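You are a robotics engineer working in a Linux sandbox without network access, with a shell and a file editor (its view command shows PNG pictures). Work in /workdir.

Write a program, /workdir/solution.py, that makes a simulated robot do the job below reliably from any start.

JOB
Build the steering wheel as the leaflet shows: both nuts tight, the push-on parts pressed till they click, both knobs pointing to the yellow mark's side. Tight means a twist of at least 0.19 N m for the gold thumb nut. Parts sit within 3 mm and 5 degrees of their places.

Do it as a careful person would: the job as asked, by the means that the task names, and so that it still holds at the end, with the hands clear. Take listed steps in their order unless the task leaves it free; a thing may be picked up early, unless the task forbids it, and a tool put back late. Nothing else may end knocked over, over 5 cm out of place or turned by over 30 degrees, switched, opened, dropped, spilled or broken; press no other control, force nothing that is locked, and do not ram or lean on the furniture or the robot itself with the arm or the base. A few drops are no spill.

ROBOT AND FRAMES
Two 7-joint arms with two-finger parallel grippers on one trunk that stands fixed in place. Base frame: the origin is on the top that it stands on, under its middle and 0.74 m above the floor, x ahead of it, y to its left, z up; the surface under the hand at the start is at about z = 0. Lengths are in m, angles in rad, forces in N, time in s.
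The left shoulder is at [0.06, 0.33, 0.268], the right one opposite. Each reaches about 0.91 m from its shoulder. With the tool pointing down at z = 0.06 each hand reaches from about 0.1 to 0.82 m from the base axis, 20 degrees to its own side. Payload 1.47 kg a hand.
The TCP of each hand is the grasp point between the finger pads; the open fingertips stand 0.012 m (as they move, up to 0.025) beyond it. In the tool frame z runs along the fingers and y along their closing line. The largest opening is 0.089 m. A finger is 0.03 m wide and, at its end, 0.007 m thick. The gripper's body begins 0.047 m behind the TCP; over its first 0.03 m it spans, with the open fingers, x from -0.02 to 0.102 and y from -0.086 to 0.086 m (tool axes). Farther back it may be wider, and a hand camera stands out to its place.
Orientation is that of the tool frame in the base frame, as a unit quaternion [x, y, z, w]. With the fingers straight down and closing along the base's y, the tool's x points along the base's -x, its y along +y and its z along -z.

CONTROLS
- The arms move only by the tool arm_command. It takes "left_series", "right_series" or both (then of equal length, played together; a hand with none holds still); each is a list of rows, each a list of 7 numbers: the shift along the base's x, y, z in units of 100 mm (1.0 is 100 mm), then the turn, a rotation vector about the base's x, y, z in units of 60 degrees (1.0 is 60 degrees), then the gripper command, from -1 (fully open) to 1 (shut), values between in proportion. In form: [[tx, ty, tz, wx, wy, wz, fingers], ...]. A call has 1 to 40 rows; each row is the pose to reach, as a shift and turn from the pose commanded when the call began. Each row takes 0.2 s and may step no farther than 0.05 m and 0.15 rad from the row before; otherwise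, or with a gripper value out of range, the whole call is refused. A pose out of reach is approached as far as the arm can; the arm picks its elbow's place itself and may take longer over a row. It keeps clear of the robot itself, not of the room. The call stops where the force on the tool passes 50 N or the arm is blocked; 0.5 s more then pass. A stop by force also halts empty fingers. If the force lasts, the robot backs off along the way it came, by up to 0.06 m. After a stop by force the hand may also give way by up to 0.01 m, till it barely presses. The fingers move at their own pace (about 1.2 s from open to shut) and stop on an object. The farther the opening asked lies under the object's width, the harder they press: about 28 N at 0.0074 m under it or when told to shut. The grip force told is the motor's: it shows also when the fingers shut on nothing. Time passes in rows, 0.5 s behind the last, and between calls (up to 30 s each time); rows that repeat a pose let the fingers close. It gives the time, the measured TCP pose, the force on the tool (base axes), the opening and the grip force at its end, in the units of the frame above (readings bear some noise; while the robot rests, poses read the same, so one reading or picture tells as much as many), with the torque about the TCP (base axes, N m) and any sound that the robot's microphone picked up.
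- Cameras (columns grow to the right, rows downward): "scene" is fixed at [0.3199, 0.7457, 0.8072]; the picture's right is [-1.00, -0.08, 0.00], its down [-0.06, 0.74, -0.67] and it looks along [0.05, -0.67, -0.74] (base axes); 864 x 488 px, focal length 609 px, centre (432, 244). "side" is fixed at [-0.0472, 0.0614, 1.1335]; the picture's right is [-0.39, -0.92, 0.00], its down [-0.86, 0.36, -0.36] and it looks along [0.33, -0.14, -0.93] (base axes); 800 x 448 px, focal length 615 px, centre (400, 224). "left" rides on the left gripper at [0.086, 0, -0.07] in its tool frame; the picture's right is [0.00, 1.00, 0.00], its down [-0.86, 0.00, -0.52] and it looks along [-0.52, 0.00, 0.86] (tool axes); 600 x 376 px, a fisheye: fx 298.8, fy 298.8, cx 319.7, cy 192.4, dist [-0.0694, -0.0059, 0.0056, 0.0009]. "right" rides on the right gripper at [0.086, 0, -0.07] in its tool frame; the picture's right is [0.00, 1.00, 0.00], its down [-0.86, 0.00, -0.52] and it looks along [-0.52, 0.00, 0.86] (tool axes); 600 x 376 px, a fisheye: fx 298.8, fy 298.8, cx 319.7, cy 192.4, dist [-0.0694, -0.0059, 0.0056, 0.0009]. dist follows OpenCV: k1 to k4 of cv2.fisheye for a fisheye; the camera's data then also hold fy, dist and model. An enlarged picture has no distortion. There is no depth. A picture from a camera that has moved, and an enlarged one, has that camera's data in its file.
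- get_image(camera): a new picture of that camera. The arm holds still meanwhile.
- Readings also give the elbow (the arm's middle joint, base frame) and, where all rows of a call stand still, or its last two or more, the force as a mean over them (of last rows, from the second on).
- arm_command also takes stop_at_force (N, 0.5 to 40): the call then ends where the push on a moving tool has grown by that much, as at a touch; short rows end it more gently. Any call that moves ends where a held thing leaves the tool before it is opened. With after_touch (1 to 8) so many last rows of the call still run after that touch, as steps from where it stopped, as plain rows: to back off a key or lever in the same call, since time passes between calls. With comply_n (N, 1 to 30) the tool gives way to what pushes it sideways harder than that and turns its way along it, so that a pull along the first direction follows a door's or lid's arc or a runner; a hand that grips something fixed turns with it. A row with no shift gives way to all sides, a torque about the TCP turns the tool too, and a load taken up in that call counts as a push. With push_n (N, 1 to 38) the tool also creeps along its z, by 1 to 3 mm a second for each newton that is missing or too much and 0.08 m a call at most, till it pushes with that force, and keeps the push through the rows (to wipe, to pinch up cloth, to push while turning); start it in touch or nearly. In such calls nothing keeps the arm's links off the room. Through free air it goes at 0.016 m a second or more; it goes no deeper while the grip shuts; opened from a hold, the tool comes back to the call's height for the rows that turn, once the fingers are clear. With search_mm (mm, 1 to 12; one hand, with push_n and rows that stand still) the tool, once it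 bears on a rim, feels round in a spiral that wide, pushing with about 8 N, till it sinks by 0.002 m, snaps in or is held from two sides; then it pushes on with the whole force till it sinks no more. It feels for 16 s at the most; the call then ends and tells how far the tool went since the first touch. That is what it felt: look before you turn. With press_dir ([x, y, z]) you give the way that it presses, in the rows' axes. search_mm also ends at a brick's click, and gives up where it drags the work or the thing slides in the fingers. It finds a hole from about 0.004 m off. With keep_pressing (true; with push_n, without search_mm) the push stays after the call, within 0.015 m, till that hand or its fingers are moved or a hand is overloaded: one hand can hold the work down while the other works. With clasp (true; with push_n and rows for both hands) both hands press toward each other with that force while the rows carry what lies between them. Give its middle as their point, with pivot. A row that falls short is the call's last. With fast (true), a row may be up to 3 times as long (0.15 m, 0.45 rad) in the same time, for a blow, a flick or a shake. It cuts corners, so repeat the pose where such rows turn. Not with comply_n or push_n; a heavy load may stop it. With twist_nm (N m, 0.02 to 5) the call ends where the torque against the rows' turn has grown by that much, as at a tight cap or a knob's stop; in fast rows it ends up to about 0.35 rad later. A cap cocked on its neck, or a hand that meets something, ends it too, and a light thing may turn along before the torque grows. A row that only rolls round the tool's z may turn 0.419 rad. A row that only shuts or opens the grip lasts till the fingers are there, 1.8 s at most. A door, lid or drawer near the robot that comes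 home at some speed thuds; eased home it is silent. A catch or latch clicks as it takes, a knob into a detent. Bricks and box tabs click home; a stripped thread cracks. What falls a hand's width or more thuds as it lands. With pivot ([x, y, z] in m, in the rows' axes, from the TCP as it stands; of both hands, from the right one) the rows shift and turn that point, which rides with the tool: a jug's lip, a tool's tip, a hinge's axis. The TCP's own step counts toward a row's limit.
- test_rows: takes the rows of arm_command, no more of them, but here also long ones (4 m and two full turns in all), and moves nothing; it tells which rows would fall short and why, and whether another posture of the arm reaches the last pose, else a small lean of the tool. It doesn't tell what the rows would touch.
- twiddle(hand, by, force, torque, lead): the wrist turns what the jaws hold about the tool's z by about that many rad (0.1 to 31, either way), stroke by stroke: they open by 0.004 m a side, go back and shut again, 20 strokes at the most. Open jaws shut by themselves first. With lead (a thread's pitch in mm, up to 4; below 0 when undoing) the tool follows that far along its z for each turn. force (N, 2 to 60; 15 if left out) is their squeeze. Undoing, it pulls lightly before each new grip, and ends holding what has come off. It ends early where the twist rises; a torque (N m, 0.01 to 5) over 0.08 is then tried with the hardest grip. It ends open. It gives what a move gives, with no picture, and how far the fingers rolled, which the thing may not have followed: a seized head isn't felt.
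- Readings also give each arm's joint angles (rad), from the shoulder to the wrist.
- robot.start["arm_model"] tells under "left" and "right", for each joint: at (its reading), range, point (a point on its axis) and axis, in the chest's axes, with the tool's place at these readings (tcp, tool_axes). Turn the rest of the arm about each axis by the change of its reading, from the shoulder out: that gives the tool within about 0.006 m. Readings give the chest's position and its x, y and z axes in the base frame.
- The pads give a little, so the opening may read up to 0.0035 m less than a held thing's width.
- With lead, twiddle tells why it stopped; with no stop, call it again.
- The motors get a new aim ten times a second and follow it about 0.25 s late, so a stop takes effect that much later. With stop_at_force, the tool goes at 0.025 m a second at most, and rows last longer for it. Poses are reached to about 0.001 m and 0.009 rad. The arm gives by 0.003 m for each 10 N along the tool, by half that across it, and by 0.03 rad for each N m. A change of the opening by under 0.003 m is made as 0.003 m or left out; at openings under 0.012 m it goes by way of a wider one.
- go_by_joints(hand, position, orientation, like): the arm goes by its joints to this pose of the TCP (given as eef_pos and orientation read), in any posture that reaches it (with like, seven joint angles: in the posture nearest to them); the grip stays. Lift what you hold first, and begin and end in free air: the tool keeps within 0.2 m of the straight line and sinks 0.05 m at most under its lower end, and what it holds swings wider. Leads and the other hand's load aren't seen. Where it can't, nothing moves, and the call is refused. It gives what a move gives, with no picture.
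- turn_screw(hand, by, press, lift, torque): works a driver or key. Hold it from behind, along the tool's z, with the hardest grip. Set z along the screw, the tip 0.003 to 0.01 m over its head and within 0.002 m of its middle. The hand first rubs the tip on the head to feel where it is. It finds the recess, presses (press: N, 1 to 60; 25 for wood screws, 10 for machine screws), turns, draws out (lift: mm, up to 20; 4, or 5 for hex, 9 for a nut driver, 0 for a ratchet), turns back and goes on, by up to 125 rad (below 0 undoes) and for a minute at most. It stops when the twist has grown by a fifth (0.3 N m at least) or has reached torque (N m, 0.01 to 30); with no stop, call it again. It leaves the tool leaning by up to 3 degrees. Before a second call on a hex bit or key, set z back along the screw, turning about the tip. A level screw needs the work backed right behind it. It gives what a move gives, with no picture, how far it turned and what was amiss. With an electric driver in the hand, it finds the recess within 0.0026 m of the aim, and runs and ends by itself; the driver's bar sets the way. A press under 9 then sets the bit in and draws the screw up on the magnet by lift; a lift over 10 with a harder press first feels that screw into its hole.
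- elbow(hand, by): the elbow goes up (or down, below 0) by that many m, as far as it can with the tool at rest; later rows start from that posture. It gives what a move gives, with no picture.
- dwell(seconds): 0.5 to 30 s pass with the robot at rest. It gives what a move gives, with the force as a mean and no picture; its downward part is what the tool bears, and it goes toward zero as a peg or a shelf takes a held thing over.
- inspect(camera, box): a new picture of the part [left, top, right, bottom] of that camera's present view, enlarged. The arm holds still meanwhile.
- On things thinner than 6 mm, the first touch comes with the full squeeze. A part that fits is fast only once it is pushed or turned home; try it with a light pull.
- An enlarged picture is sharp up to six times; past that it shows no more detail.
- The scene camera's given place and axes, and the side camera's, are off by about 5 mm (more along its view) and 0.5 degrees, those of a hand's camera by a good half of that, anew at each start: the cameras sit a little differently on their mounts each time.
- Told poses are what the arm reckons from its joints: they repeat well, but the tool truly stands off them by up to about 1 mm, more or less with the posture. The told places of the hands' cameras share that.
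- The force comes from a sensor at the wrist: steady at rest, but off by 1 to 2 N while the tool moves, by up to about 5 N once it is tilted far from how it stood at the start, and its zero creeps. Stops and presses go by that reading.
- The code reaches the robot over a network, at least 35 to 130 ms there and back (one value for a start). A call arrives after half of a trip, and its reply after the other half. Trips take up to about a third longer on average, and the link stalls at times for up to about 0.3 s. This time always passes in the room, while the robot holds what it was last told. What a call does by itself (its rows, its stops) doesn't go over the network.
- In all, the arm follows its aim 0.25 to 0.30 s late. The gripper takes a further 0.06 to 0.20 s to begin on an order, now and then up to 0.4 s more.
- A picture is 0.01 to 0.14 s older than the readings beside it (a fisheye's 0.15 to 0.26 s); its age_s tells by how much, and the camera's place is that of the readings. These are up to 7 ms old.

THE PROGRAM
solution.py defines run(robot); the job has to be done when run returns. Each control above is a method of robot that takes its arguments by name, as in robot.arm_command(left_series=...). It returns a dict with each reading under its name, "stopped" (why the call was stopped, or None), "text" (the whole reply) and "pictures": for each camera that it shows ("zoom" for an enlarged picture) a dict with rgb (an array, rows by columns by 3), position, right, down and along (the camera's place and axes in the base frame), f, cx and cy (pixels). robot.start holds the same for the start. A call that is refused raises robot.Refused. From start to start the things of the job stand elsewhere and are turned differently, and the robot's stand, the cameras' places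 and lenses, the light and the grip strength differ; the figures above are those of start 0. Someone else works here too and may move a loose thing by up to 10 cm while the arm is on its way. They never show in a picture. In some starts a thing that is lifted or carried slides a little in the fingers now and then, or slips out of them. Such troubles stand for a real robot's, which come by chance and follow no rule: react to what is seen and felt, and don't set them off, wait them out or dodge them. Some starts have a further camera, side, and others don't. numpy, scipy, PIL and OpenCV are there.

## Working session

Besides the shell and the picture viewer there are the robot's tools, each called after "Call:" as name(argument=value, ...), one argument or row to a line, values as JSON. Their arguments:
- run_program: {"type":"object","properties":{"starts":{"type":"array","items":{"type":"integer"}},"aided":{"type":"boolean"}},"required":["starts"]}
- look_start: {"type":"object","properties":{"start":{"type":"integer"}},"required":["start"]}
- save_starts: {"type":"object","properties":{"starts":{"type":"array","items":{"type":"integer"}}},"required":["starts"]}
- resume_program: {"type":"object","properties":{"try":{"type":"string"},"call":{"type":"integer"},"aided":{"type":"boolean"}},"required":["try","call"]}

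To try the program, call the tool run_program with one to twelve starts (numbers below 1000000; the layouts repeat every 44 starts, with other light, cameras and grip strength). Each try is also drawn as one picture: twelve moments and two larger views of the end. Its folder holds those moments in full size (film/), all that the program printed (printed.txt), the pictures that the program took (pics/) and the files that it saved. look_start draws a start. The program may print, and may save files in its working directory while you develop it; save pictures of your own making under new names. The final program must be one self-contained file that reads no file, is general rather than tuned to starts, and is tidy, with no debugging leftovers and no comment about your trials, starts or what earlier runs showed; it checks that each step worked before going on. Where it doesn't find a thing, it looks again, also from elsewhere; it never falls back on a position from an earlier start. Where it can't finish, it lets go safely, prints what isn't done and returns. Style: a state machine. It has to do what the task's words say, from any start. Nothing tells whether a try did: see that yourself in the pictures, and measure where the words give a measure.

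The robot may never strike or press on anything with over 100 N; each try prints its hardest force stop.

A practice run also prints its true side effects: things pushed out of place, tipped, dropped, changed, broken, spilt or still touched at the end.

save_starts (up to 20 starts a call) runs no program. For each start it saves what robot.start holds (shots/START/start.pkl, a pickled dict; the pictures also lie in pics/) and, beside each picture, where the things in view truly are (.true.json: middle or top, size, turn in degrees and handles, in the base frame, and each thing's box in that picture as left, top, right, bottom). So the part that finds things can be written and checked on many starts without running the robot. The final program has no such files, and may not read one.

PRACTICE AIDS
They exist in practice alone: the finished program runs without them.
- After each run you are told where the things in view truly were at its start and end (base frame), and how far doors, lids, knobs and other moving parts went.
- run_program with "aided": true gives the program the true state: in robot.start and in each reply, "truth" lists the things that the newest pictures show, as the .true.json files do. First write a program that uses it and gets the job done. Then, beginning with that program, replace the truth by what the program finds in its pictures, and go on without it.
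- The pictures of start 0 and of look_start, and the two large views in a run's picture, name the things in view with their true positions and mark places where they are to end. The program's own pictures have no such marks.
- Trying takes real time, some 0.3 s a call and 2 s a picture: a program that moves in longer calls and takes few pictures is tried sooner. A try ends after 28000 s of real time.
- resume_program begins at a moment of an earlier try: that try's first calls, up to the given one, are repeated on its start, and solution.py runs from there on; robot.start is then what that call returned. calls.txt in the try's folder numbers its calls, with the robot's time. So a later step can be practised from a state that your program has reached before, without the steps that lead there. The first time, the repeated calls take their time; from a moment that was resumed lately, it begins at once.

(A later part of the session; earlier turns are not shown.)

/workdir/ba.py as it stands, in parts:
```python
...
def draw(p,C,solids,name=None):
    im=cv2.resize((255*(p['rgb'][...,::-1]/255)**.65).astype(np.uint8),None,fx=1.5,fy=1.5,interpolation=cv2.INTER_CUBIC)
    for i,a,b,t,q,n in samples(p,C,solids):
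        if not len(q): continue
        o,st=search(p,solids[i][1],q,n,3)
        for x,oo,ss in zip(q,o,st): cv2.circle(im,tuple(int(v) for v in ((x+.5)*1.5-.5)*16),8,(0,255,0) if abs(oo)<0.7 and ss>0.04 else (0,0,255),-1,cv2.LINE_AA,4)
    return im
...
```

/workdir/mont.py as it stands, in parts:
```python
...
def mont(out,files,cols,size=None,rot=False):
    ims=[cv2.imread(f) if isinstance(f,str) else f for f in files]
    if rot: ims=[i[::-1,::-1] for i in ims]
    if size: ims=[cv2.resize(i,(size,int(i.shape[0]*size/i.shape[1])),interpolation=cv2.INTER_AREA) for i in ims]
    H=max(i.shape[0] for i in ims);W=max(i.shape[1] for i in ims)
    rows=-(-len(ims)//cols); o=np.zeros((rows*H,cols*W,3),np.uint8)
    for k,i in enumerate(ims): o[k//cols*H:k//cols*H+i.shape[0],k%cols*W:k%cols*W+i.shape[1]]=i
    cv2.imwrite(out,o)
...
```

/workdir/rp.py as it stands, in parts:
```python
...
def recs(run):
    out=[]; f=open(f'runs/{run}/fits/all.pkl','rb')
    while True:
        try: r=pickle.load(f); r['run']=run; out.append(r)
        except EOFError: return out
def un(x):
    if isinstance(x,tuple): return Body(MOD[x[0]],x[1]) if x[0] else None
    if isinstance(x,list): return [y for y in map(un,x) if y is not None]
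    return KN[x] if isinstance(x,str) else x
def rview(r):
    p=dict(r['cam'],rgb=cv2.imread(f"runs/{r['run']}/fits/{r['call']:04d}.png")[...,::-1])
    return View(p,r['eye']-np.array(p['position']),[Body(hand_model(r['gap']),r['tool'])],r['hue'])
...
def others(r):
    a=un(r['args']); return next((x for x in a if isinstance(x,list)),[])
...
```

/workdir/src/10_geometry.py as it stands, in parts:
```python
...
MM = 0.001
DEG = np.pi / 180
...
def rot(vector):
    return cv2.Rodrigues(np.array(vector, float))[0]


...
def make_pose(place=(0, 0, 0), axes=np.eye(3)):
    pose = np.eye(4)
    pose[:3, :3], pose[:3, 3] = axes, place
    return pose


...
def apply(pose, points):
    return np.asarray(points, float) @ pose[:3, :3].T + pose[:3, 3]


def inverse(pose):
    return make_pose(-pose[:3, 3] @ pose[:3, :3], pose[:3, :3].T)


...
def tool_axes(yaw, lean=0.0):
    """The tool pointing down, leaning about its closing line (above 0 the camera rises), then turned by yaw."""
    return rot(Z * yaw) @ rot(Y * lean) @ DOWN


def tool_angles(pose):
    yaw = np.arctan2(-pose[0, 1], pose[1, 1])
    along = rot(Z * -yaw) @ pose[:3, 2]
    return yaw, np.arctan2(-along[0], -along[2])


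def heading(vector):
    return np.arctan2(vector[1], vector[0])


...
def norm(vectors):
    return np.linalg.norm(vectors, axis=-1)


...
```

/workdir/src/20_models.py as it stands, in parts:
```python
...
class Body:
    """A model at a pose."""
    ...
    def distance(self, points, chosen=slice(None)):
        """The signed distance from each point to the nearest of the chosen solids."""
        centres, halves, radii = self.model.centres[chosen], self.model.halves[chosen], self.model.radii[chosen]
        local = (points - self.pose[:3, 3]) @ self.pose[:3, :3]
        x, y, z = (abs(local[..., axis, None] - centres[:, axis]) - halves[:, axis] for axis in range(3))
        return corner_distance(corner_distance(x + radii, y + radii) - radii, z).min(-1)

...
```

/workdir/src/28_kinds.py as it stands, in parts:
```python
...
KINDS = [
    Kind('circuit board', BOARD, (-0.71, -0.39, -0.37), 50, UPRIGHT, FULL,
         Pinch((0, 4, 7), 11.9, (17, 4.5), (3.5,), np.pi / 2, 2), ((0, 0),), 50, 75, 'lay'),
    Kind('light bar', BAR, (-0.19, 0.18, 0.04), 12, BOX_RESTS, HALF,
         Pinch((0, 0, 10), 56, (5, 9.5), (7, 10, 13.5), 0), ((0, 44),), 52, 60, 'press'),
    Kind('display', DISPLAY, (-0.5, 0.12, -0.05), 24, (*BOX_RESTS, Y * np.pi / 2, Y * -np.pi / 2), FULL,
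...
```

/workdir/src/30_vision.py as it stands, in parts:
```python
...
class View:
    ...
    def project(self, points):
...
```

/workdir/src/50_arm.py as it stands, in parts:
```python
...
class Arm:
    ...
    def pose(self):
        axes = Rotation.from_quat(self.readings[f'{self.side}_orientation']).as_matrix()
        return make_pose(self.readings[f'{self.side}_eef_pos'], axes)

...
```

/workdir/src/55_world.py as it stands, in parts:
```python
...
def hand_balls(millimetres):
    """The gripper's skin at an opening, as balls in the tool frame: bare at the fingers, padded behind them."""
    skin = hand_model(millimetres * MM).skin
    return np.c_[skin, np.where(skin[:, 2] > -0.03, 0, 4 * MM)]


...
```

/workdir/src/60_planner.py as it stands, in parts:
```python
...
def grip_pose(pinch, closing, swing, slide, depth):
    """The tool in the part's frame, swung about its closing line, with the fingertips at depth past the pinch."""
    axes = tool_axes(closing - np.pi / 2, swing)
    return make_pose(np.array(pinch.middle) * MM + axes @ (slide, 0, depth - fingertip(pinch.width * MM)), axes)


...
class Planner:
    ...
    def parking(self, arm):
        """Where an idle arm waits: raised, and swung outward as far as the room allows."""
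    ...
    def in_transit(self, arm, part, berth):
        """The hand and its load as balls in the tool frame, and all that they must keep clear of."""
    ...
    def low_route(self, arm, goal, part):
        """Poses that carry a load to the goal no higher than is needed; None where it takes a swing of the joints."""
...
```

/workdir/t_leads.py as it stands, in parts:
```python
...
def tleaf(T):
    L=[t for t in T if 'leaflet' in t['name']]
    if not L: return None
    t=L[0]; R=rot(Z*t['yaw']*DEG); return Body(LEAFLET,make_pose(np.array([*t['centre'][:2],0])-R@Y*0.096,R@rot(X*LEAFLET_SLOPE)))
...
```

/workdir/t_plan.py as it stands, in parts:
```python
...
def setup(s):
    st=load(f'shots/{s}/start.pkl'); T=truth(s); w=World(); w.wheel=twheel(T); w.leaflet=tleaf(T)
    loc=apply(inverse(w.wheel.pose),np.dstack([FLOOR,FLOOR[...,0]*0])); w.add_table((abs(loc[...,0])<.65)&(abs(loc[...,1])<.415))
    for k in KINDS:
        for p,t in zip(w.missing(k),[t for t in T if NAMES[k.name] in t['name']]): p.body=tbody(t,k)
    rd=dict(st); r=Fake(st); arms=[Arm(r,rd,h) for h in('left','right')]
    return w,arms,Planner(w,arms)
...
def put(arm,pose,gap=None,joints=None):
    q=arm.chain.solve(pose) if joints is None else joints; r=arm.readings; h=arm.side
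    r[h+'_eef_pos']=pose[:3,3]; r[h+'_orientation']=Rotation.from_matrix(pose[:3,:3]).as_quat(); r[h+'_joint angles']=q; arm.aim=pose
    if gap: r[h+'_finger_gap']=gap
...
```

```bash
cd /workdir && cat > t_leaf.py <<'E'
from rp import *
out=[]
for a in sys.argv[1:]:
    run,calls=a.split(':'); R=recs(run)
    for c in map(int,calls.split(',')):
        r=[r for r in R if r['call']==c and r['result'][0]=='leaflet'][0]
        v=rview(r); b=un(r['result'])
        out.append(draw(v,[b],others(r),1.5,text=f"{run} {c}"))
mont('v/a.png',out,2)
E
python3 t_leaf.py 035_start74:7,27 033_start2:17 034_start63:18; cat src/30_vision.py
```

```text
# ---------------------------------------------------------------- vision

# How the inside of an outline differs from its surroundings: weights on the logarithms of red, green and blue,
# and on a difference of any kind.
LOOKS = {
    'light': (1, 1, 1, 0), 'dark': (-1, -1, -1, 0), 'any': (0, 0, 0, 2), 'faint': (0, 0, 0, 4.5),
    'grey': (7, -7, 0, 0), 'paper': (6, -4, 0, 0), 'carbon': (2, -4, -1, 0), 'red': (3, -1.5, -1.5, 0),
    'orange': (3, -1, -2, 0), 'yellow': (2, 1, -3, 0), 'green': (-2.5, 5, -2.5, 0), 'plain': (2.5, -5, 2.5, 0),
    'blue': (-3, -1, 4, 0), 'purple': (1, -4, 3, 0), 'on orange': (-3, 1, 2, 0), 'on purple': (-1, 4, -3, 0),
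}
CLOSE_UP = 3 / MM           # pixels per metre from which faint edges are sought


def logs(rgb):
    return np.log(np.maximum(rgb, 0) + 12)


def sample(image, pixels):
    flat = pixels.reshape(-1, pixels.shape[-2], 2).astype(np.float32)
    values = cv2.remap(image, flat, None, cv2.INTER_LINEAR, borderMode=cv2.BORDER_REPLICATE)
    return values.reshape(pixels.shape[:-1] + image.shape[2:])


class View:
    """A picture with its camera. Blockers are bodies known to stand in the line of sight."""

    def __init__(self, picture, shift=0.0, blockers=(), table_hue=None):
        u, _, v = np.linalg.svd(np.array([picture['right'], picture['down'], picture['along']], float))
        self.axes, self.eye = u @ v, np.array(picture['position'], float) + shift
        self.focal = np.array([picture['f'], picture.get('fy', picture['f'])])
        self.middle = np.array([picture['cx'], picture['cy']]) - 0.5
        self.bend = picture['dist'] if picture.get('model') == 'fisheye' else None
        self.rgb = cv2.GaussianBlur(np.asarray(picture['rgb'], np.float32), (0, 0), 0.8)
        self.size = np.array(self.rgb.shape[1::-1])
        self.blockers, self.table_hue = list(blockers), table_hue
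        self.soft = {}

    def carried(self, motion):
        """The same camera after a rigid motion, to foresee what it would show."""
        other = copy.copy(self)
        other.eye, other.axes = apply(motion, self.eye), self.axes @ motion[:3, :3].T
        other.blockers = [body.at(motion @ body.pose) for body in self.blockers]
        return other

    def softened(self, width):
        if width not in self.soft:
            self.soft[width] = logs(cv2.GaussianBlur(self.rgb, (0, 0), width / 3))
        return self.soft[width]

    def project(self, points):
        local = (points - self.eye) @ self.axes.T
        if self.bend is None:
            return self.middle + self.focal * local[..., :2] / np.maximum(local[..., 2:], 1e-3)
        off_axis = np.hypot(local[..., :1], local[..., 1:2]) + 1e-9
        angle = np.arctan2(off_axis, local[..., 2:])
        bent = angle * np.polyval([*self.bend[::-1], 1], np.minimum(angle, 1.3) ** 2)
        return self.middle + self.focal * local[..., :2] * bent / off_axis

    def shows(self, pixels, border=4):
        inside = ((pixels > border) & (pixels < self.size - border - 1)).all(-1)
        return inside if self.bend is None else inside & (norm((pixels - self.middle) / self.focal) < 0.96)

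    def scale(self, point):
        """Pixels per metre at the point."""
        reach = point - self.eye
        return self.focal[0] / max(norm(reach) if self.bend is not None else reach @ self.axes[2], 0.02)

    def silhouette(self, bodies, margin=0.0):
        """A mask of the pixels that the blockers and the given bodies cover, widened by the margin."""
        mask = np.zeros(self.size[::-1], np.uint8)
        for body in [*self.blockers, *bodies]:
            for solid in body.model.solids:
                corners = apply(body.pose, solid.corners)
                if ((corners - self.eye) @ self.axes[2]).min() > 0.01 and (solid.look or body in self.blockers):
                    halfway = (corners[:, None] + corners[::max(len(corners) // 8, 1)]).reshape(-1, 3) / 2
                    hull = cv2.convexHull(np.int32(self.project(np.vstack([corners, halfway]))))
                    cv2.fillConvexPoly(mask, hull, 1)
                    cv2.polylines(mask, [hull], True, 1, int(2 * margin * self.scale(corners[0])) + 2)
        return mask

    def hidden(self, points, bodies=()):
        """Which of the points lie behind or inside a blocker or one of the given bodies."""
        covered = np.zeros(len(points), bool)
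        for body in [*self.blockers, *bodies]:
            covered |= body.cuts(self.eye, points).any(1)
        return covered


@dataclass
class Edges:
    points: np.ndarray
    normals: np.ndarray
    looks: np.ndarray
    weights: np.ndarray
    share: float


def outline(view, body, others=(), spacing=5.0, most=120):
    """Points on the outlines of the body's solids that the view should show, with their outward normals in it."""
    eye = apply(inverse(body.pose), view.eye)
    scale = view.scale(body.middle)
    rows = [np.zeros((0, 12))]
    for index, solid in enumerate(body.model.solids):
        sight = eye - solid.centre
        averted = solid.facing and solid.facing * sight[2] < 0.2 * norm(sight)
        if solid.look is None or averted or (solid.look == 'faint' and scale < CLOSE_UP):
            continue
        corners = apply(body.pose, solid.corners)
        pixels = view.project(corners)
        start = cv2.convexHull(pixels.astype(np.float32), returnPoints=False)[:, 0]
        end = np.roll(start, -1)
        lengths = norm(pixels[end] - pixels[start]) + 1e-6
        run = np.cumsum(lengths)
        count = int(np.clip(run[-1] / spacing, 8, most))
        along = (np.arange(count) + 0.5) * run[-1] / count
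        side = np.searchsorted(run, along)
        share = 1 - (run[side] - along) / lengths[side]
        direction = corners[end[side]] - corners[start[side]]
        extra = [*LOOKS[solid.look], solid.weight * run[-1] / count / scale, index]
        points = corners[start[side]] + share[:, None] * direction
        rows.append(np.hstack([points, direction, np.tile(extra, (count, 1))]))
    rows = np.vstack(rows)
    points, pixels = rows[:, :3], view.project(rows[:, :3])
    tangents = view.project(points + 1e-3 * rows[:, 3:6]) - pixels
    normals = tangents[:, ::-1] * (1, -1) / (norm(tangents)[:, None] + 1e-12)
    free = ~(body.cuts(view.eye, points) & (rows[:, 11:] != np.arange(len(body.model.bulk)))).any(1)
    seen = free & view.shows(pixels) & ~view.hidden(points, others)
    share = rows[seen, 10].sum() / max(rows[free, 10].sum(), 1e-9)
    return Edges(points[seen], normals[seen], rows[seen, 6:10], rows[seen, 10], share)


def contrast(drop, looks):
    """How well a step in the logarithms of the colour, from outside to inside, is of the expected kind."""
    return (drop * looks[..., :3]).sum(-1) + (norm(drop) - 0.05) * looks[..., 3]


def scan(view, body, reach, step, yaws, others=()):
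    """The best pose of the body on a level grid of shifts and turns, with its score."""
    offsets = np.arange(-round(reach / step), round(reach / step) + 1) * step
    shifts = np.array([(x, y, 0) for x in offsets for y in offsets if np.hypot(x, y) <= reach + step / 2])
    width = max(0.8 * step * view.scale(body.middle), 1.5)
    image = view.softened(round(width))
    best = (-np.inf, body.pose)
    for yaw in yaws:
        turned = body.moved(turn=Z * yaw)
        edges = outline(view, turned, others, max(2 * width, 4), 40)
        if len(edges.points) < 5:
            continue
        pixels = view.project(edges.points + shifts[:, None])
        drop = sample(image, pixels - width * edges.normals) - sample(image, pixels + width * edges.normals)
        scores = (np.tanh(contrast(drop, edges.looks)) * view.shows(pixels)) @ edges.weights
        if scores.max() > best[0]:
            best = (scores.max(), moved(turned.pose, shifts[scores.argmax()]))
    return body.at(best[1])


def trace(view, edges, reach):
    """For each outline point the offset in pixels of the likeliest edge along its normal, and that edge's contrast."""
    steps = np.arange(-np.ceil(reach) - 2.5, np.ceil(reach) + 2.6, 0.5)
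    colours = sample(view.rgb, view.project(edges.points)[:, None] + steps[:, None] * edges.normals[:, None])
    levels = logs(colours)
    kind = contrast(levels[:, :-8] - levels[:, 8:], edges.looks[:, None])[:, 1:-1]
    sharp = norm(colours[:, 2:-6] - colours[:, 6:-2])
    before, here, after = sharp[:, :-2], sharp[:, 1:-1], sharp[:, 2:]
    steps = steps[5:-5]
    merit = np.tanh(np.maximum(kind, 0) / 1.5) * ((here >= before) & (here > after)) * np.exp(-(steps / reach) ** 2 / 2)
    pick = np.arange(len(merit)), merit.argmax(1)
    fraction = (before - after)[pick] / np.minimum(2 * (before - 2 * here + after)[pick], -1e-6)
    return steps[pick[1]] + 0.5 * np.clip(fraction, -0.5, 0.5), np.where(merit[pick] > 0, kind[pick], 0)


@dataclass
class Match:
    """A body laid over a picture: the share of its outline in sight, and how much of that the picture bears out."""
    body: 'Body'
    share: float = 0.0
    support: float = 0.0
    evidence: float = 0.0

    def holds(self, support=0.6, share=0.4):
        return self.support >= support and self.share >= share


def strongest(matches):
    return max(matches, key=lambda match: match.evidence)


def foremost(matches):
    """The best of the matches; a later one has to be clearly better to take the place of an earlier one."""
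    best, *others = matches
    for match in others:
        if match.evidence > best.evidence + 0.1 * abs(best.evidence):
            best = match
    return best


def fit(view, body, spread, reach, others=(), axes=np.eye(3)):
    """Draws the body's outline onto the picture's edges. Spread: the doubt in its shift and turn along these axes."""
    doubt, change = np.maximum(spread, 1e-6), np.zeros(6)
    scale = view.scale(body.middle)
    finest = max(0.7 * MM * scale, 1.6)
    for radius in np.geomspace(max(reach * scale, finest), finest, 5).tolist() + [finest]:
        edges = outline(view, body, others)
        if len(edges.points) < 8:
            return Match(body)
        offsets, strengths = trace(view, edges, radius)
        pixels, levers = view.project(edges.points), edges.points - body.middle
        slopes = np.stack([((view.project(edges.points + 1e-4 * axis) - pixels) * edges.normals).sum(1) / 1e-4
                           for axis in np.eye(3)], 1)
        slopes = np.hstack([slopes @ axes, np.cross(levers, slopes) @ axes])
        trust = np.clip(strengths - 0.2, 0, 1) * edges.weights / (3 * MM) / (radius / 3) ** 2
        update = np.zeros(6)
        for softness in (1.0, 0.6, 0.35, 0.35):
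            weights = trust / (1 + ((offsets - slopes @ update) / (softness * radius)) ** 2) ** 2
            update = np.linalg.solve(slopes.T * weights @ slopes + np.diag(doubt ** -2),
                                     slopes.T @ (weights * offsets) - change / doubt ** 2)
        change += update
        body = body.moved(axes @ update[:3], axes @ update[3:])
    borne = np.clip(strengths / 0.3 - 0.7, 0, 1) * np.clip(2 - 2.5 * abs(offsets - slopes @ update) / finest, 0, 1)
    return Match(body, edges.share, borne @ edges.weights / edges.weights.sum(), (2 * borne - 1) @ edges.weights)
```

View /workdir/v/a.png

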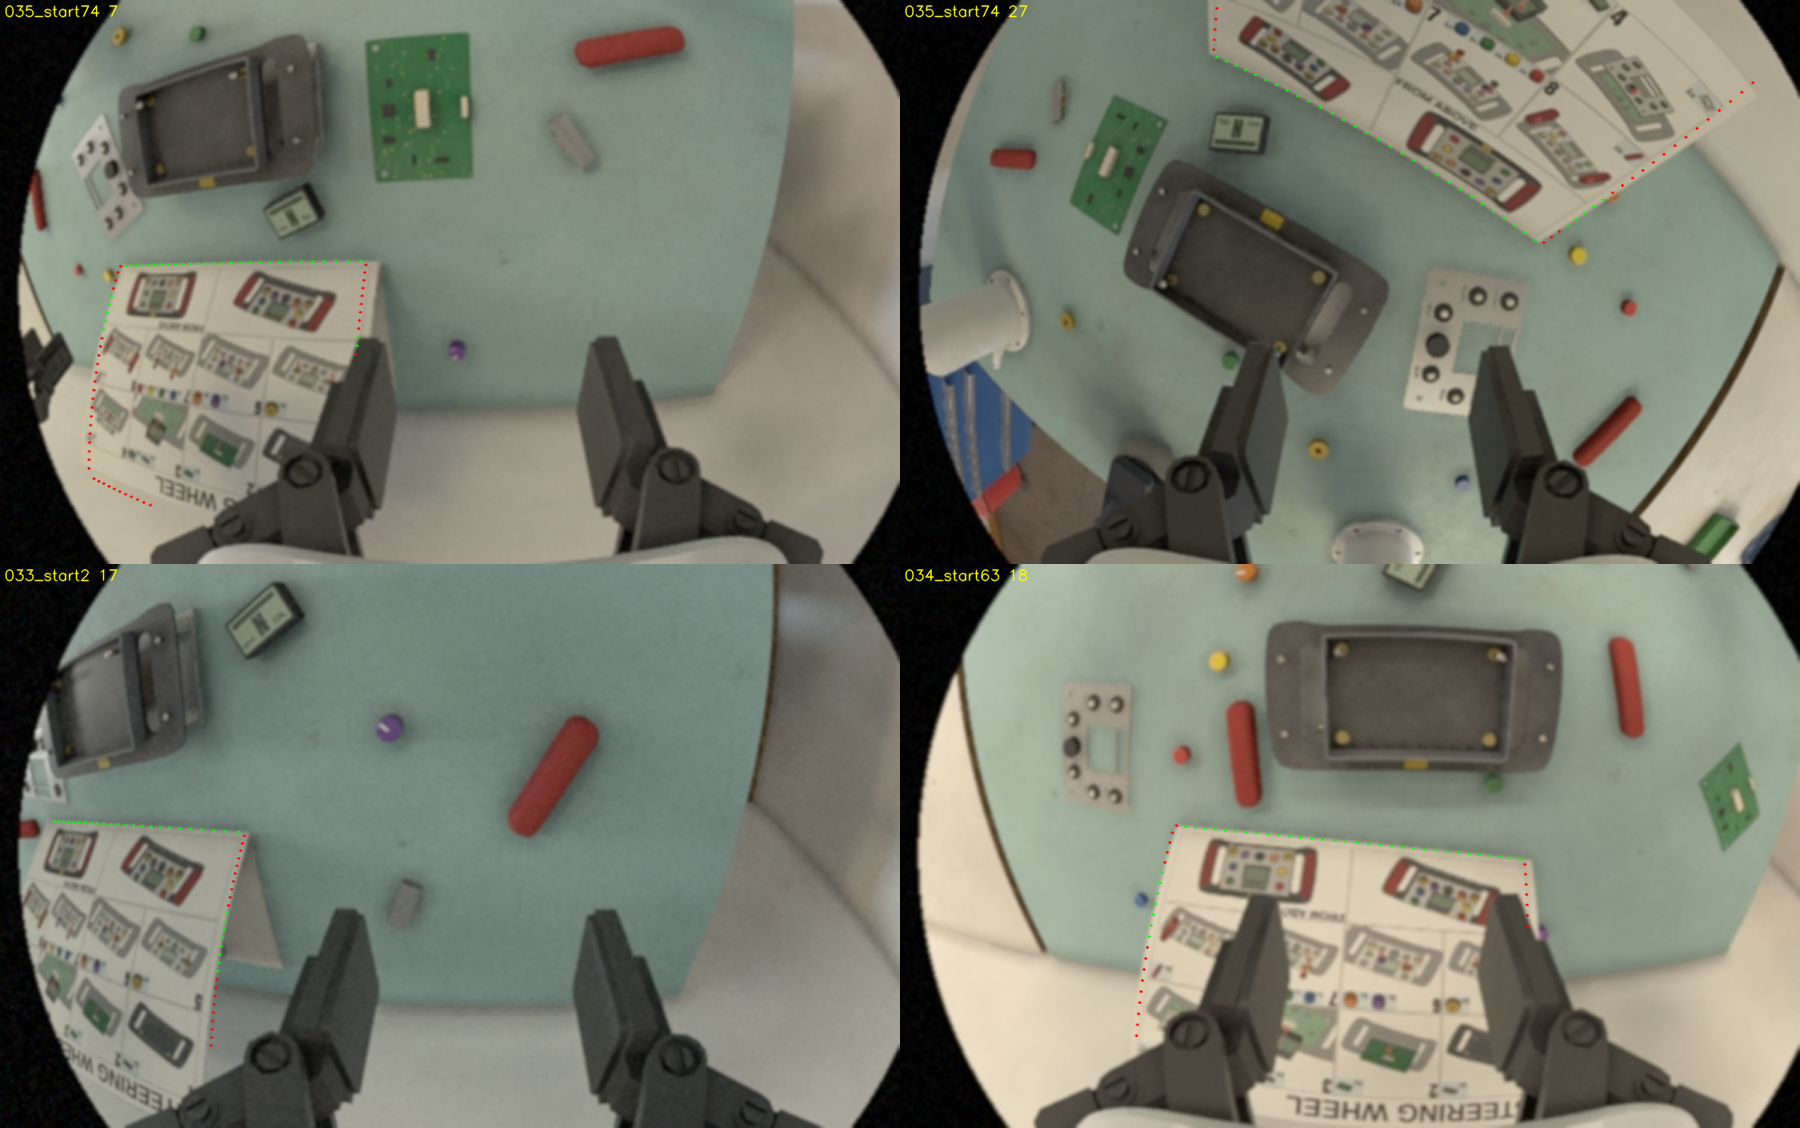

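```bash
cd /workdir && python3 - <<'E'
from rp import *
import os
for run in ['035_start74','033_start2','034_start63','033_start0','035_start68']:
    r=recs(run)[0]
    print(run,[{k:v for k,v in t.items() if k!='box'} for t in r['truth'] if 'leaf' in t['name']])
E
cat leaf.py | head -40; cat src/20_models.py; cat t_plan.py
```

```text
035_start74 [{'name': 'leaflet', 'centre': [0.608, -0.056, 0.133], 'size': [0.42, 0.193, 0.265], 'yaw': -91.0, 'tilt': 0, 'foot_top_z': [0.0, 0.265]}]
033_start2 [{'name': 'leaflet', 'centre': [0.632, -0.081, 0.133], 'size': [0.42, 0.193, 0.265], 'yaw': -94.0, 'tilt': 0, 'foot_top_z': [0.0, 0.265]}]
034_start63 [{'name': 'leaflet', 'centre': [0.647, -0.093, 0.133], 'size': [0.42, 0.193, 0.265], 'yaw': -96.0, 'tilt': 0, 'foot_top_z': [0.0, 0.265]}]
033_start0 [{'name': 'leaflet', 'centre': [0.652, -0.074, 0.133], 'size': [0.42, 0.193, 0.265], 'yaw': -89.0, 'tilt': 0, 'foot_top_z': [0.0, 0.265]}]
035_start68 [{'name': 'leaflet', 'centre': [0.651, 0.014, 0.133], 'size': [0.42, 0.193, 0.265], 'yaw': -96.0, 'tilt': 0, 'foot_top_z': [0.0, 0.265]}]
from lib0 import *
from base import project
from mont import mont
import cv2
out=[]
for s in range(34):
    T=truth(s); d=pickle.load(open(f'shots/{s}/start.pkl','rb'))
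    l=[t for t in T if 'leaflet' in t['name']]
    if not l: continue
    l=l[0]; a=np.radians(l['yaw']); ex=np.array([np.cos(a),np.sin(a),0]); ey=np.array([-np.sin(a),np.cos(a),0])
    u,z=np.meshgrid(np.linspace(-0.21,0.21,300),np.linspace(0.1,0.0,90))
    X=np.array([*l['centre'][:2],0])+u[...,None]*ex+(-0.095+z*0.70)[...,None]*ey+z[...,None]*np.array([0,0,1])
    row=[]
    for c in('left','right','side'):
        p=d['pictures'][c]; uv=project(p,X.reshape(-1,3)).reshape(90,300,2).astype(np.float32)
        row.append(np.clip(cv2.remap(p['rgb'][...,::-1],uv[...,0],uv[...,1],cv2.INTER_CUBIC)*1.6,0,255).astype(np.uint8))
    im=np.hstack(row); cv2.putText(im,str(s),(5,20),0,.7,(0,0,255),2); out.append(im)
mont('v/leaf.png',out,2)
# ---------------------------------------------------------------- shapes

AMPLE = 12 * MM


class Solid:
    """A convex piece of a model, given by its corners in mm. With a look, its outline is sought in pictures;
    with a facing it is a flat mark, seen from above (1) or from below (-1) only."""

    def __init__(self, look, corners, radius=0.0, facing=0, weight=1.0):
        self.look, self.facing, self.weight, self.radius = look, facing, weight, radius * MM
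        self.corners = np.unique(np.round(corners, 3), axis=0) * MM
        low, high = self.corners.min(0), self.corners.max(0)
        self.centre, self.half = (low + high) / 2, (high - low) / 2


def ring(x, y, length, width, z, radius):
    arc = np.linspace(0, np.pi / 2, 9 if radius > 3 else 4)
    quarter = np.c_[length / 2 + radius * (np.cos(arc) - 1), width / 2 + radius * (np.sin(arc) - 1)]
    flat = np.vstack([quarter * signs for signs in itertools.product((1, -1), repeat=2)]) + (x, y)
    return np.c_[flat, np.full(len(flat), z)]


def block(look, x, y, length, width, foot, top, radius=0.0, bevel=0.0, **more):
    rings = [ring(x, y, length, width, foot, radius), ring(x, y, length, width, top - bevel, radius),
             ring(x, y, length - 2 * bevel, width - 2 * bevel, top, max(radius - bevel, 0))]
    return Solid(look, np.vstack(rings), radius, **more)


def drum(look, x, y, radius, foot, top, **more):
    return block(look, x, y, 2 * radius, 2 * radius, foot, top, radius, **more)


def mark(look, x, y, length, width, z, radius=0.0, facing=1, **more):
    return block(look, x, y, length, width, z, z, radius, facing=facing, **more)


def spot(look, x, y, radius, z, **more):
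    return mark(look, x, y, 2 * radius, 2 * radius, z, radius, **more)


class Model:
    def __init__(self, *solids):
        self.bulk = [solid for solid in solids if not solid.facing]
        self.solids = self.bulk + [solid for solid in solids if solid.facing]
        self.centres = np.array([solid.centre for solid in self.bulk])
        self.halves = np.array([solid.half for solid in self.bulk])
        self.radii = np.array([solid.radius for solid in self.bulk])
        self.corners = np.vstack([solid.corners for solid in solids])
        self.low, self.high = self.corners.min(0), self.corners.max(0)
        self.middle = (self.low + self.high) / 2
        self.span = norm(self.corners - self.middle).max()

    def skin(self):
        """Points all over the solids' surfaces."""
        points = []
        for solid in self.bulk:
            counts = np.clip(np.ceil(solid.half / (3.5 * MM)), 1, 6).astype(int) + 1
            grid = np.array(list(itertools.product(*[np.linspace(-1, 1, count) for count in counts])))
            grid = grid[abs(grid).max(1) == 1] * solid.half
            core = np.clip(grid[:, :2], solid.radius - solid.half[:2], solid.half[:2] - solid.radius)
            rim = grid[:, :2] - core
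            grid[:, :2] = core + rim * np.minimum(1, solid.radius / (norm(rim)[:, None] + 1e-9))
            points.append(grid + solid.centre)
        return np.unique(np.vstack(points), axis=0)

    def resting(self, axes, place):
        """The pose with these axes, the middle over the place and the lowest corner at its height."""
        pose = make_pose(place - axes @ self.middle, axes)
        return moved(pose, Z * (place[2] - apply(pose, self.corners)[:, 2].min()))


def corner_distance(u, v):
    """The signed distance from the quarter plane where both are below 0."""
    return np.sqrt(np.maximum(u, 0) ** 2 + np.maximum(v, 0) ** 2) + np.minimum(np.maximum(u, v), 0)


@dataclass(frozen=True, eq=False)
class Body:
    """A model at a pose."""
    model: Model
    pose: np.ndarray

    @property
    def middle(self):
        return apply(self.pose, self.model.middle)

    @property
    def tilt(self):
        return np.arccos(np.clip(self.pose[2, 2], -1, 1))

    @property
    def footing(self):
        """The point under its middle, level with its lowest corner."""
        return np.array([*self.middle[:2], apply(self.pose, self.model.corners)[:, 2].min()])

    @property
    def raised(self):
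        """Whether it lies on something else than the table."""
        return self.footing[2] > 3 * MM

    def at(self, pose):
        return replace(self, pose=pose)

    def moved(self, shift=(0, 0, 0), turn=(0, 0, 0)):
        return self.at(moved(self.pose, shift, turn, self.middle))

    def distance(self, points, chosen=slice(None)):
        """The signed distance from each point to the nearest of the chosen solids."""
        centres, halves, radii = self.model.centres[chosen], self.model.halves[chosen], self.model.radii[chosen]
        local = (points - self.pose[:3, 3]) @ self.pose[:3, :3]
        x, y, z = (abs(local[..., axis, None] - centres[:, axis]) - halves[:, axis] for axis in range(3))
        return corner_distance(corner_distance(x + radii, y + radii) - radii, z).min(-1)

    def clearance(self, balls):
        """The least room between the solids and balls (rows of x, y, z, radius), if any come near."""
        model, margin = self.model, balls[:, 3].max() + AMPLE
        local = (self.pose[:3, :3].T @ (balls[:, :3] - self.pose[:3, 3]).T)
        low, high = model.centres - model.halves - margin, model.centres + model.halves + margin
        chosen = ((low < local.max(1)) & (high > local.min(1))).all(1)
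        if not chosen.any():
            return AMPLE
        near = ((local > low[chosen].min(0)[:, None]) & (local < high[chosen].max(0)[:, None])).all(0)
        return np.min(self.distance(balls[near, :3], chosen) - balls[near, 3], initial=AMPLE)

    def cuts(self, eye, points):
        """For each point and solid, whether the line of sight passes through the solid's box."""
        local = inverse(self.pose)
        start = apply(local, eye)
        rays = (apply(local, points) - start)[:, None] + 1e-12
        halves = self.model.halves - 0.4 * MM - 0.1 * np.outer(self.model.radii, (1, 1, 0))
        middle, half = (self.model.centres - start) / rays, halves / abs(rays)
        enter, leave = (middle - half).max(-1), (middle + half).min(-1)
        return (enter < leave) & (enter < 1) & (enter > 0)


from t_leads import *
class Fake:
    def __init__(s,st): s.start=st
def setup(s):
    st=load(f'shots/{s}/start.pkl'); T=truth(s); w=World(); w.wheel=twheel(T); w.leaflet=tleaf(T)
    loc=apply(inverse(w.wheel.pose),np.dstack([FLOOR,FLOOR[...,0]*0])); w.add_table((abs(loc[...,0])<.65)&(abs(loc[...,1])<.415))
    for k in KINDS:
        for p,t in zip(w.missing(k),[t for t in T if NAMES[k.name] in t['name']]): p.body=tbody(t,k)
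    rd=dict(st); r=Fake(st); arms=[Arm(r,rd,h) for h in('left','right')]
    return w,arms,Planner(w,arms)
def desc(g,p):
    P=p.body.pose@g.grip; y,l=tool_angles(P); y2,l2=tool_angles(g.goal)
    return f"{g.arm.side[0]} c{g.cost:.1f} w{g.width*1e3:.0f} op{(g.opening-g.width)*500:.0f} d{norm(P[:2,3]-g.arm.chain.shoulder[:2]):.2f} lean {l/DEG:.0f}>{l2/DEG:.0f}"
def put(arm,pose,gap=None,joints=None):
    q=arm.chain.solve(pose) if joints is None else joints; r=arm.readings; h=arm.side
    r[h+'_eef_pos']=pose[:3,3]; r[h+'_orientation']=Rotation.from_matrix(pose[:3,:3]).as_quat(); r[h+'_joint angles']=q; arm.aim=pose
    if gap: r[h+'_finger_gap']=gap
def ways(pl,g,p,k):
    "checks the routes to the grasp and on to the goal"
    arm,idle=g.arm,pl.other(g.arm); out=''; P=p.body.pose@g.grip
    for a,goal in ((idle,pl.parking(idle)),(arm,pl.way_up(P,HOVER))):
        if not np.allclose(a.aim,goal) and next(pl.routes(a,goal,None),None) is None: out+=f' NOROUTE-{a.side}'
        put(a,goal)
    low=arm.chain.solve(P); put(arm,pl.way_up(P,LEAD_IN),g.width,arm.chain.solve(pl.way_up(P,LEAD_IN),low)); b=p.body; p.body=None; arm.load=Body(k.model,inverse(g.grip))
    goal=moved(g.goal,Z*(.02 if g.turn is None else (k.rim-k.foot)*MM+OVER_RIM))
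    if arm.joints is None or pl.low_route(arm,goal,p) is None:
        out+=' nolow'
        if next(pl.routes(arm,goal,p),None) is None: out+=' NOCARRY'
    arm.load=None; p.body=b; put(arm,moved(g.goal,Z*.045),.05); return out
def play(s,w,arms,pl,verbose):
    t0=time.time(); out=[]
    for k in KINDS:
        for seat in k.seats:
            p=min([p for p in w.parts if p.kind is k and not p.seat],key=lambda p:apart(p.body.pose,w.seat_pose(k,seat)))
            for it in range(5):
                t1=time.time(); g=pl.best(p,seat); dt=time.time()-t1
                if not g: out.append(f'\n   NONE {k.name} {p.body.middle} {dt:.1f}s'); break
                x=ways(pl,g,p,k)
                if g.turn is not None:
                    if g.cost>4 or dt>6 or x or verbose: out.append(f'\n   mount {k.name} {p.body.middle} {desc(g,p)} {dt:.1f}s{x}')
                    break
                if x or verbose or dt>6 or g.cost>6 or it>1 or False: out.append(f'\n   shift{it} {k.name} {p.body.middle} {desc(g,p)} {dt:.1f}s{x}')
                p.body=pl.fallen(k,Body(k.model,g.goal@inverse(g.grip)))
            p.seat=seat; p.body=None
    print(s,'%.0fs'%(time.time()-t0),*out,flush=True)
if __name__=='__main__':
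  for s in map(int,sys.argv[1:]): play(s,*setup(s),len(sys.argv)==2)
```

```bash
cd /workdir && cat t_leads.py | head -30; cat > t_74.py <<'E'
from t_plan import *
import rp
R=rp.recs('035_start74')
w,arms,pl=setup(30)
true=w.leaflet
w.leaflet=rp.un([r for r in R if r['call']==27 and r['result'][0]=='leaflet'][0]['result'])
print(true.middle,w.leaflet.middle)
for p in w.parts: p.body=None
l,r=arms
put(r,pl.parking(r),.05)
A=make_pose(np.array([.6348,.2392,.0544]),tool_axes(40.2*DEG)); B=make_pose(np.array([.2959,-.0563,.1177]),tool_axes(74.7*DEG))
put(l,A,.0196); k=KINDS[6]; l.load=Body(k.model,inverse(grip_pose(k.pinch,0,0,0,3.5*MM)))
poses=pl.low_route(l,B,None)
balls,obs=pl.in_transit(l,None,.03)
full=hand_balls(20)
for P in poses:
    d=true.distance(apply(P,full[:,:3])); e=w.leaflet.distance(apply(P,full[:,:3]))
    print(P[:3,3]*1e3,round(tool_angles(P)[0]/DEG),'true %.1f believed %.1f'%(d.min()*1e3,e.min()*1e3),full[d.argmin(),:3]*1e3)
E
python3 t_74.py
```

```text
from dev import *
import time,collections
NAMES={'circuit board':'board','light bar':'light bar','display':'display','face plate':'face','thumb nut':'nut','orange knob':'orange','purple knob':'purple','red cap':'red button','yellow cap':'yellow','green cap':'green button','blue cap':'blue','hand grip':'grip'}
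def wide(p):
    h=p['hand']; return View(p,blockers=[Body(hand_model(p['state'][h+'_finger_gap']),toolpose(p)),Body(STAND,np.eye(4))])
def tbody(t,k):
    ax=rot(Z*t['yaw']*DEG)@rot(X*t['tilt']*DEG); return Body(k.model,k.model.resting(ax,np.array([*t['centre'][:2],0])))
def twheel(T):
    t=[t for t in T if 'wheel' in t['name']][0]; R=rot(Z*t['yaw']*DEG); return Body(WHEEL,make_pose(np.array([*t['centre'][:2],0])-R@Y*0.002,R))
def tleaf(T):
    L=[t for t in T if 'leaflet' in t['name']]
    if not L: return None
    t=L[0]; R=rot(Z*t['yaw']*DEG); return Body(LEAFLET,make_pose(np.array([*t['centre'][:2],0])-R@Y*0.096,R@rot(X*LEAFLET_SLOPE)))
if __name__=='__main__':
  st=collections.defaultdict(list); fp=collections.defaultdict(list)
  for s in(0,3,7,9,10,19,21,23,25,28,31,32):
    T=truth(s); W=twheel(T); Lf=tleaf(T)
    things=[(k,tbody(t,k)) for k in KINDS for t in T if NAMES[k.name] in t['name']]
    for f in sorted(glob.glob(f'runs/019_start{s}/s?[lr]*.pkl')):
        v=wide(load(f)); t0=time.time(); P=Plan(v); t1=time.time()
        L=P.leads((-.76,.19,.02),0.07,WHEEL.span,count=2); c=W.middle
        if v.shows(v.project(c),40): st['wheel'].append(([i for i,(sc,p) in enumerate(L) if norm((p-c)[:2])<0.09]+[9])[0])
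        for k in KINDS:
            known=[W,Lf]+[b for kk,b in things if kk.model.span>k.model.span*1.3 ]
            L=P.leads(k.tint,k.blob*MM,k.model.span,known,6); mine=[b for kk,b in things if kk is k]
            for b in mine:
                c=b.middle; i=np.unravel_index(norm(FLOOR-c[:2]).argmin(),FLOOR.shape[:2])
                if not P.seen[i] or v.hidden(c[None],[W,Lf])[0]: continue
                hit=[(i,sc,norm((p-c)[:2])) for i,(sc,p) in enumerate(L) if norm((p-c)[:2])<max(.015,k.model.span*.7)]
                st[k.name].append(hit[0] if hit else (9,0,0))
[ 0.67 -0.06  0.08] [ 0.68 -0.07  0.08]
[634.8  239.2  144.44] 40 true 24.5 believed 36.0 [ 29. -52. -45.]
[624.34 214.28 186.4 ] 42 true 10.3 believed 19.5 [  5.5 -63.8 -36.6]
[612.71 190.15 186.4 ] 44 true 5.7 believed 10.5 [-11.  -63.8 -36.6]
[599.95 166.88 186.4 ] 46 true 10.2 believed 16.0 [ -8.88 -17.    24.1 ]
[586.11 144.51 186.4 ] 47 true 16.8 believed 18.8 [-14.8 -17.   24.1]
[571.25 123.11 174.4 ] 49 true 21.8 believed 23.7 [-14.8 -17.   24.1]
[555.43 102.72 162.4 ] 51 true 27.6 believed 29.5 [-14.8 -17.   24.1]
[538.74  83.39 138.4 ] 53 true 27.2 believed 29.1 [-14.8 -17.   24.1]
[521.23  65.16 114.4 ] 55 true 27.6 believed 29.5 [-14.8 -17.   24.1]
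[502.97  48.05  90.4 ] 57 true 28.6 believed 30.4 [-14.8 -17.   24.1]
[484.05  32.12  66.4 ] 58 true 30.2 believed 32.0 [-14.8 -17.   24.1]
[464.53  17.37  66.4 ] 60 true 46.1 believed 47.9 [-14.8 -17.   24.1]
[444.48   3.83  90.4 ] 62 true 76.3 believed 78.0 [-14.8 -17.   24.1]
[423.99  -8.49 114.4 ] 64 true 106.8 believed 108.4 [-14.8 -17.   24.1]
[403.13 -19.56 114.4 ] 66 true 123.9 believed 125.5 [-14.8 -17.   24.1]
[381.98 -29.39 114.4 ] 67 true 141.2 believed 142.9 [-14.8 -17.   24.1]
[360.6  -37.98 114.4 ] 69 true 158.6 believed 160.2 [-11.  -63.8 -36.6]
[339.08 -45.32 102.4 ] 71 true 169.0 believed 170.5 [-11.  -63.8 -36.6]
[317.49 -51.42  90.4 ] 73 true 179.5 believed 181.0 [-11.  -63.8 -36.6]
[295.9 -56.3 117.7] 75 true 212.6 believed 214.1 [-11.  -63.8 -36.6]
[295.9 -56.3 117.7] 75 true 212.6 believed 214.1 [-11.  -63.8 -36.6]
```

```bash
cd /workdir && grep -v "hue fails" runs/035_start65/log.txt | sed 's/q\[[^]]*\]//' | cut -c1-150 | head -70; for r in $(ls runs | grep -E "^03[2-5]"); do echo $r $(grep -m3 -E "(settle|fit) #[0-9]+ .* wheel " runs/$r/log.txt | awk '{printf "%s %s %s %s | ", $1,$2,$3,$4}'); done
```

```text
== SURVEY None None t0 real 0
    1 t1 arm_1 l [399.9 500.4 344.1] y-0.0 l-0.0 g54.7 F[0.  0.1 0.1]  
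      fit #3 sh1.00 su0.84 ev32 other [378.  502.2 430.2] y-180.0 t180.0
    4 t4 arm_1 r [462.7 -10.2 279.9] y-0.0 l0.1 g54.7 F[0.  0.  0.1]  
      fit #6 sh1.00 su0.81 ev30 other [440.4 -11.3 366. ] y180.0 t179.9
      settle #7 sh0.89 su0.26 ev-533 wheel [340.1 111.9  44. ] y93.3 t0.0 ERR [ 8.1 31.9  0. ] y-176.7 T0
      settle #7 sh0.82 su0.08 ev-662 wheel [335.2 783.1  44. ] y-3.2 t0.0 ERR [  3.2 703.1   0. ] y86.8 T0
      settle #8 sh0.67 su0.80 ev598 wheel [329.3  80.2  44. ] y-90.2 t0.0 ERR [-2.7  0.2  0. ] y-0.2 T0
    9 t11 go_b0 r [ 275.5 -455.   360.3] y-120.1 l20.2 g54.7 F[-0.4  0.4 -0.4]  
      settle #11 sh0.44 su0.06 ev-339 wheel [-145.  -454.6   44. ] y83.4 t0.0
      settle #11 sh0.95 su0.11 ev-1131 wheel [ 253.3 -287.3   44. ] y-121.2 t0.0
    12 t16 go_b0 l [ 59.2 580.3 359.6] y0.1 l20.0 g54.7 F[-0.6 -0.4  0.8]  
      settle #14 sh1.00 su0.15 ev-924 wheel [-61.5 758.9  44. ] y4.0 t0.0
      settle #14 sh1.00 su0.26 ev-645 wheel [ -2.2 756.1  44. ] y0.2 t0.0
    15 t23 go_b0 r [ 276.1 -454.4  359.7] y149.9 l20.2 g54.7 F[-1.1 -1.6  0.5]  
      settle #17 sh0.82 su0.10 ev-592 wheel [272.9 -19.8  44. ] y-34.1 t0.0
      settle #17 sh0.81 su0.06 ev-974 wheel [ 245.4 -292.1   44. ] y65.8 t0.0
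    18 t30 go_b0 r [ 272.5 -208.4  354.6] y-105.3 l11.3 g54.7 F[ 0.   0.5 -0.4]  
    19 t32 go_b0 r [ 59.1 -79.7 360.5] y0.1 l20.0 g54.7 F[ 0.1  1.9 -0.3]  
      settle #21 sh0.16 su0.58 ev35 wheel [-164.4  280.3   44. ] y-90.3 t0.0 ERR [-496.4  200.3   -0. ] y-0.3 T0
      settle #21 sh0.96 su0.14 ev-934 wheel [-164.5 -358.9   44. ] y-90.2 t0.0 ERR [-496.5 -438.9    0. ] y-0.2 T0
    22 t41 go_b0 l [310.3 330.  359.8] y89.9 l19.9 g54.7 F[0.5 0.2 0. ]  
      settle #24 sh0.61 su0.87 ev653 wheel [329.3  80.7  44. ] y-90.0 t0.0 ERR [-2.7  0.7 -0. ] y-0.0 T0
      settle #24 sh0.75 su0.04 ev-600 wheel [-147.1  141.4   44. ] y79.7 t0.0 ERR [-479.1   61.4    0. ] y169.7 T0
    25 t48 go_b0 r [ 295.8 -330.   346.3] y180.0 l-6.3 g54.7 F[-0.1  0.8  0. ]  
    26 t50 go_b0 r [  59.4 -579.9  359.8] y-0.1 l19.9 g54.7 F[ 0.2  1.6 -0.2]  
      settle #28 sh0.99 su0.21 ev-719 wheel [-163.9 -189.6   44. ] y-90.0 t0.0 ERR [-495.9 -269.6    0. ] y-0.0 T0
      settle #28 sh0.86 su0.16 ev-856 wheel [-164.  -400.8   44. ] y-90.1 t0.0 ERR [-496.  -480.8    0. ] y-0.1 T0
    29 t56 go_b0 l [276.5 455.5 360. ] y119.8 l20.0 g54.7 F[ 0.9  0.5 -0.7]  
      settle #31 sh0.58 su0.07 ev-647 wheel [251.8 168.5  44. ] y178.8 t0.0
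      settle #31 sh0.50 su0.00 ev-443 wheel [-139.1  464.8   44. ] y95.2 t0.0
    32 t64 go_b0 r [ 309.9 -329.1  360. ] y-89.9 l19.8 g54.7 F[ 0.   1.1 -1.1]  
      settle #34 sh0.56 su0.08 ev-411 wheel [-133.4  -72.4   44. ] y90.6 t0.0
      settle #34 sh0.45 su0.03 ev-364 wheel [ -20.  -611.6   44. ] y175.2 t0.0
    35 t69 go_b0 r [ 184.  -546.3  359.7] y-150.2 l20.4 g54.7 F[-0.2 -0.8 -0.3]  
      settle #37 sh0.88 su0.08 ev-1076 wheel [ 249.1 -293.    44. ] y-119.3 t0.0
      settle #37 sh0.37 su0.06 ev-446 wheel [ -89.8 -456.1   44. ] y-170.0 t0.0
    38 t74 go_b0 l [184.2 546.9 359.9] y150.1 l19.9 g54.7 F[ 0.9  0.6 -0.6]  
      settle #40 sh0.23 su0.40 ev-59 wheel [337.9 110.4  44. ] y-85.1 t0.0
      settle #40 sh1.00 su0.20 ev-863 wheel [291.  780.7  44. ] y179.8 t0.0
   eye [array([ 3.6, -1.8,  1.6]), array([3.2, 1.1, 1.6])] missing ['circuit board', 'light bar', 'display', 'face plate', 'thumb nut', 'thumb nut', '
== FINISH None None t75 real 223
    41 t80 go_b0 l [301.6 265.3 480.5] y164.9 l0.1 g54.7 F[ 0.  -0.1  0.1]  
    42 t83 go_b0 r [ 301.8 -265.4  480.2] y-164.9 l-0.0 g54.7 F[0.  0.2 0.3]  
032_start25 settle #7 sh1.00 su0.71 | fit #8 sh1.00 su0.82 |
032_start28 settle #7 sh1.00 su0.79 | fit #8 sh1.00 su0.86 |
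032_start29 settle #7 sh1.00 su0.87 | fit #8 sh1.00 su0.88 |
032_start3 settle #7 sh1.00 su0.85 | fit #8 sh1.00 su0.70 |
032_start30 settle #7 sh1.00 su0.81 | fit #8 sh1.00 su0.89 |
032_start31 settle #7 sh1.00 su0.84 | fit #8 sh1.00 su0.83 |
032_start32 settle #7 sh1.00 su0.19 | settle #8 sh0.76 su0.92 | fit #9 sh0.97 su0.89 |
032_start33 settle #7 sh0.76 su0.31 | settle #7 sh1.00 su0.20 | settle #8 sh0.86 su0.79 |
033_start0 settle #7 sh1.00 su0.90 | fit #8 sh1.00 su0.88 |
033_start1 settle #7 sh1.00 su0.81 | fit #8 sh1.00 su0.82 |
033_start10 settle #7 sh1.00 su0.74 | fit #8 sh1.00 su0.83 |
033_start13 settle #7 sh1.00 su0.73 | fit #8 sh1.00 su0.84 |
033_start2 settle #7 sh0.76 su0.29 | settle #7 sh0.64 su0.08 | settle #8 sh0.78 su0.97 |
033_start4 settle #7 sh1.00 su0.85 | fit #8 sh1.00 su0.87 |
033_start7 settle #8 sh0.91 su0.93 | fit #9 sh0.98 su0.90 |
033_start9 settle #7 sh1.00 su0.91 | fit #8 sh1.00 su0.94 |
034_start49 settle #7 sh1.00 su0.91 | fit #8 sh1.00 su0.94 |
034_start50 settle #7 sh1.00 su0.86 | fit #8 sh1.00 su0.68 |
034_start52 settle #7 sh1.00 su0.74 | fit #8 sh1.00 su0.69 |
034_start55 settle #7 sh1.00 su0.26 | settle #7 sh1.00 su0.14 | settle #8 sh1.00 su0.86 |
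034_start56 settle #7 sh1.00 su0.78 | fit #8 sh1.00 su0.82 |
034_start58 settle #7 sh1.00 su0.80 | fit #8 sh1.00 su0.86 |
034_start59 settle #8 sh0.85 su0.93 | fit #9 sh0.94 su0.85 |
034_start60 settle #7 sh1.00 su0.80 | fit #8 sh1.00 su0.84 |
034_start61 settle #7 sh1.00 su0.79 | fit #8 sh1.00 su0.87 |
034_start62 settle #7 sh1.00 su0.83 | fit #8 sh1.00 su0.88 |
034_start63 settle #7 sh1.00 su0.72 | fit #8 sh1.00 su0.74 |
034_start64 settle #7 sh1.00 su0.73 | fit #8 sh1.00 su0.81 |
035_start58 settle #7 sh1.00 su0.80 | fit #8 sh1.00 su0.86 |
035_start65 settle #7 sh0.89 su0.26 | settle #7 sh0.82 su0.08 | settle #8 sh0.67 su0.80 |
035_start66 settle #7 sh1.00 su0.85 | fit #8 sh1.00 su0.76 |
035_start67 settle #7 sh1.00 su0.82 | fit #8 sh1.00 su0.84 |
035_start68 settle #7 sh1.00 su0.86 | fit #8 sh1.00 su0.87 |
035_start69 settle #7 sh1.00 su0.78 | fit #8 sh1.00 su0.83 |
035_start70 settle #7 sh1.00 su0.88 | fit #8 sh1.00 su0.89 |
035_start71 settle #7 sh0.89 su0.12 | settle #7 sh0.59 su0.15 | settle #8 sh1.00 su0.85 |
035_start72 settle #7 sh0.89 su0.74 | fit #8 sh1.00 su0.84 |
035_start73 settle #7 sh1.00 su0.91 | fit #8 sh1.00 su0.94 |
035_start74 settle #7 sh1.00 su0.79 | fit #8 sh1.00 su0.85 |
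035_start75 settle #7 sh1.00 su0.84 | fit #8 sh1.00 su0.84 |
```

```bash
cd /workdir && python3 - <<'E'
from rp import *
from t_leads import tleaf
R=recs('033_start2'); r=[r for r in R if r['call']==17 and r['result'][0]=='leaflet'][0]; v=rview(r); L=tleaf(r['truth'])
F=make_pose(L.pose[:3,3],rot(Z*heading(L.pose[:3,0])))
G=np.dstack(np.meshgrid(np.arange(.3,.9,.001),np.arange(-.5,.5,.001),[0],indexing='ij')).reshape(-1,3) if False else np.array([(x,y,0) for x in np.arange(.3,.9,.001) for y in np.arange(-.4,.5,.001)])
px=v.project(G)
for p in [(283,967),(249,833)]:
    q=(np.array(p)-(0,564)+.5)/1.5-.5
    print(apply(inverse(F),G[norm(px-q).argmin()])*1e3)
# side views with the wedge
import glob
out=[]
for run,c in [('035_start74',7),('033_start2',17),('032_start30',7),('033_start13',25)]:
    r=[r for r in recs(run) if r['call']==c and r['result'][0]=='leaflet'][0]; v=rview(r); L=tleaf(r['truth'])
    F=make_pose(L.pose[:3,3],rot(Z*heading(L.pose[:3,0])))
    im=draw(v,[],(),2.5)
    for s in(-1,1):
      for a,b in [((210,0,0),(210,186,0)),((210,186,0),(210,186,265)),((210,0,0),(210,186,265))]:
        P=v.project(apply(F,np.linspace(a,b,25)*(s,1,1)*MM))
        for x in P: cv2.circle(im,tuple(int(u) for u in (x+.5)*2.5),1,(0,0,255),-1)
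    out.append(cv2.resize(im,(900,564),interpolation=cv2.INTER_AREA))
mont('v/a.png',out,2)
E
```

```text
[-204.61  197.98    0.  ]
[-205.25    6.46    0.  ]
```

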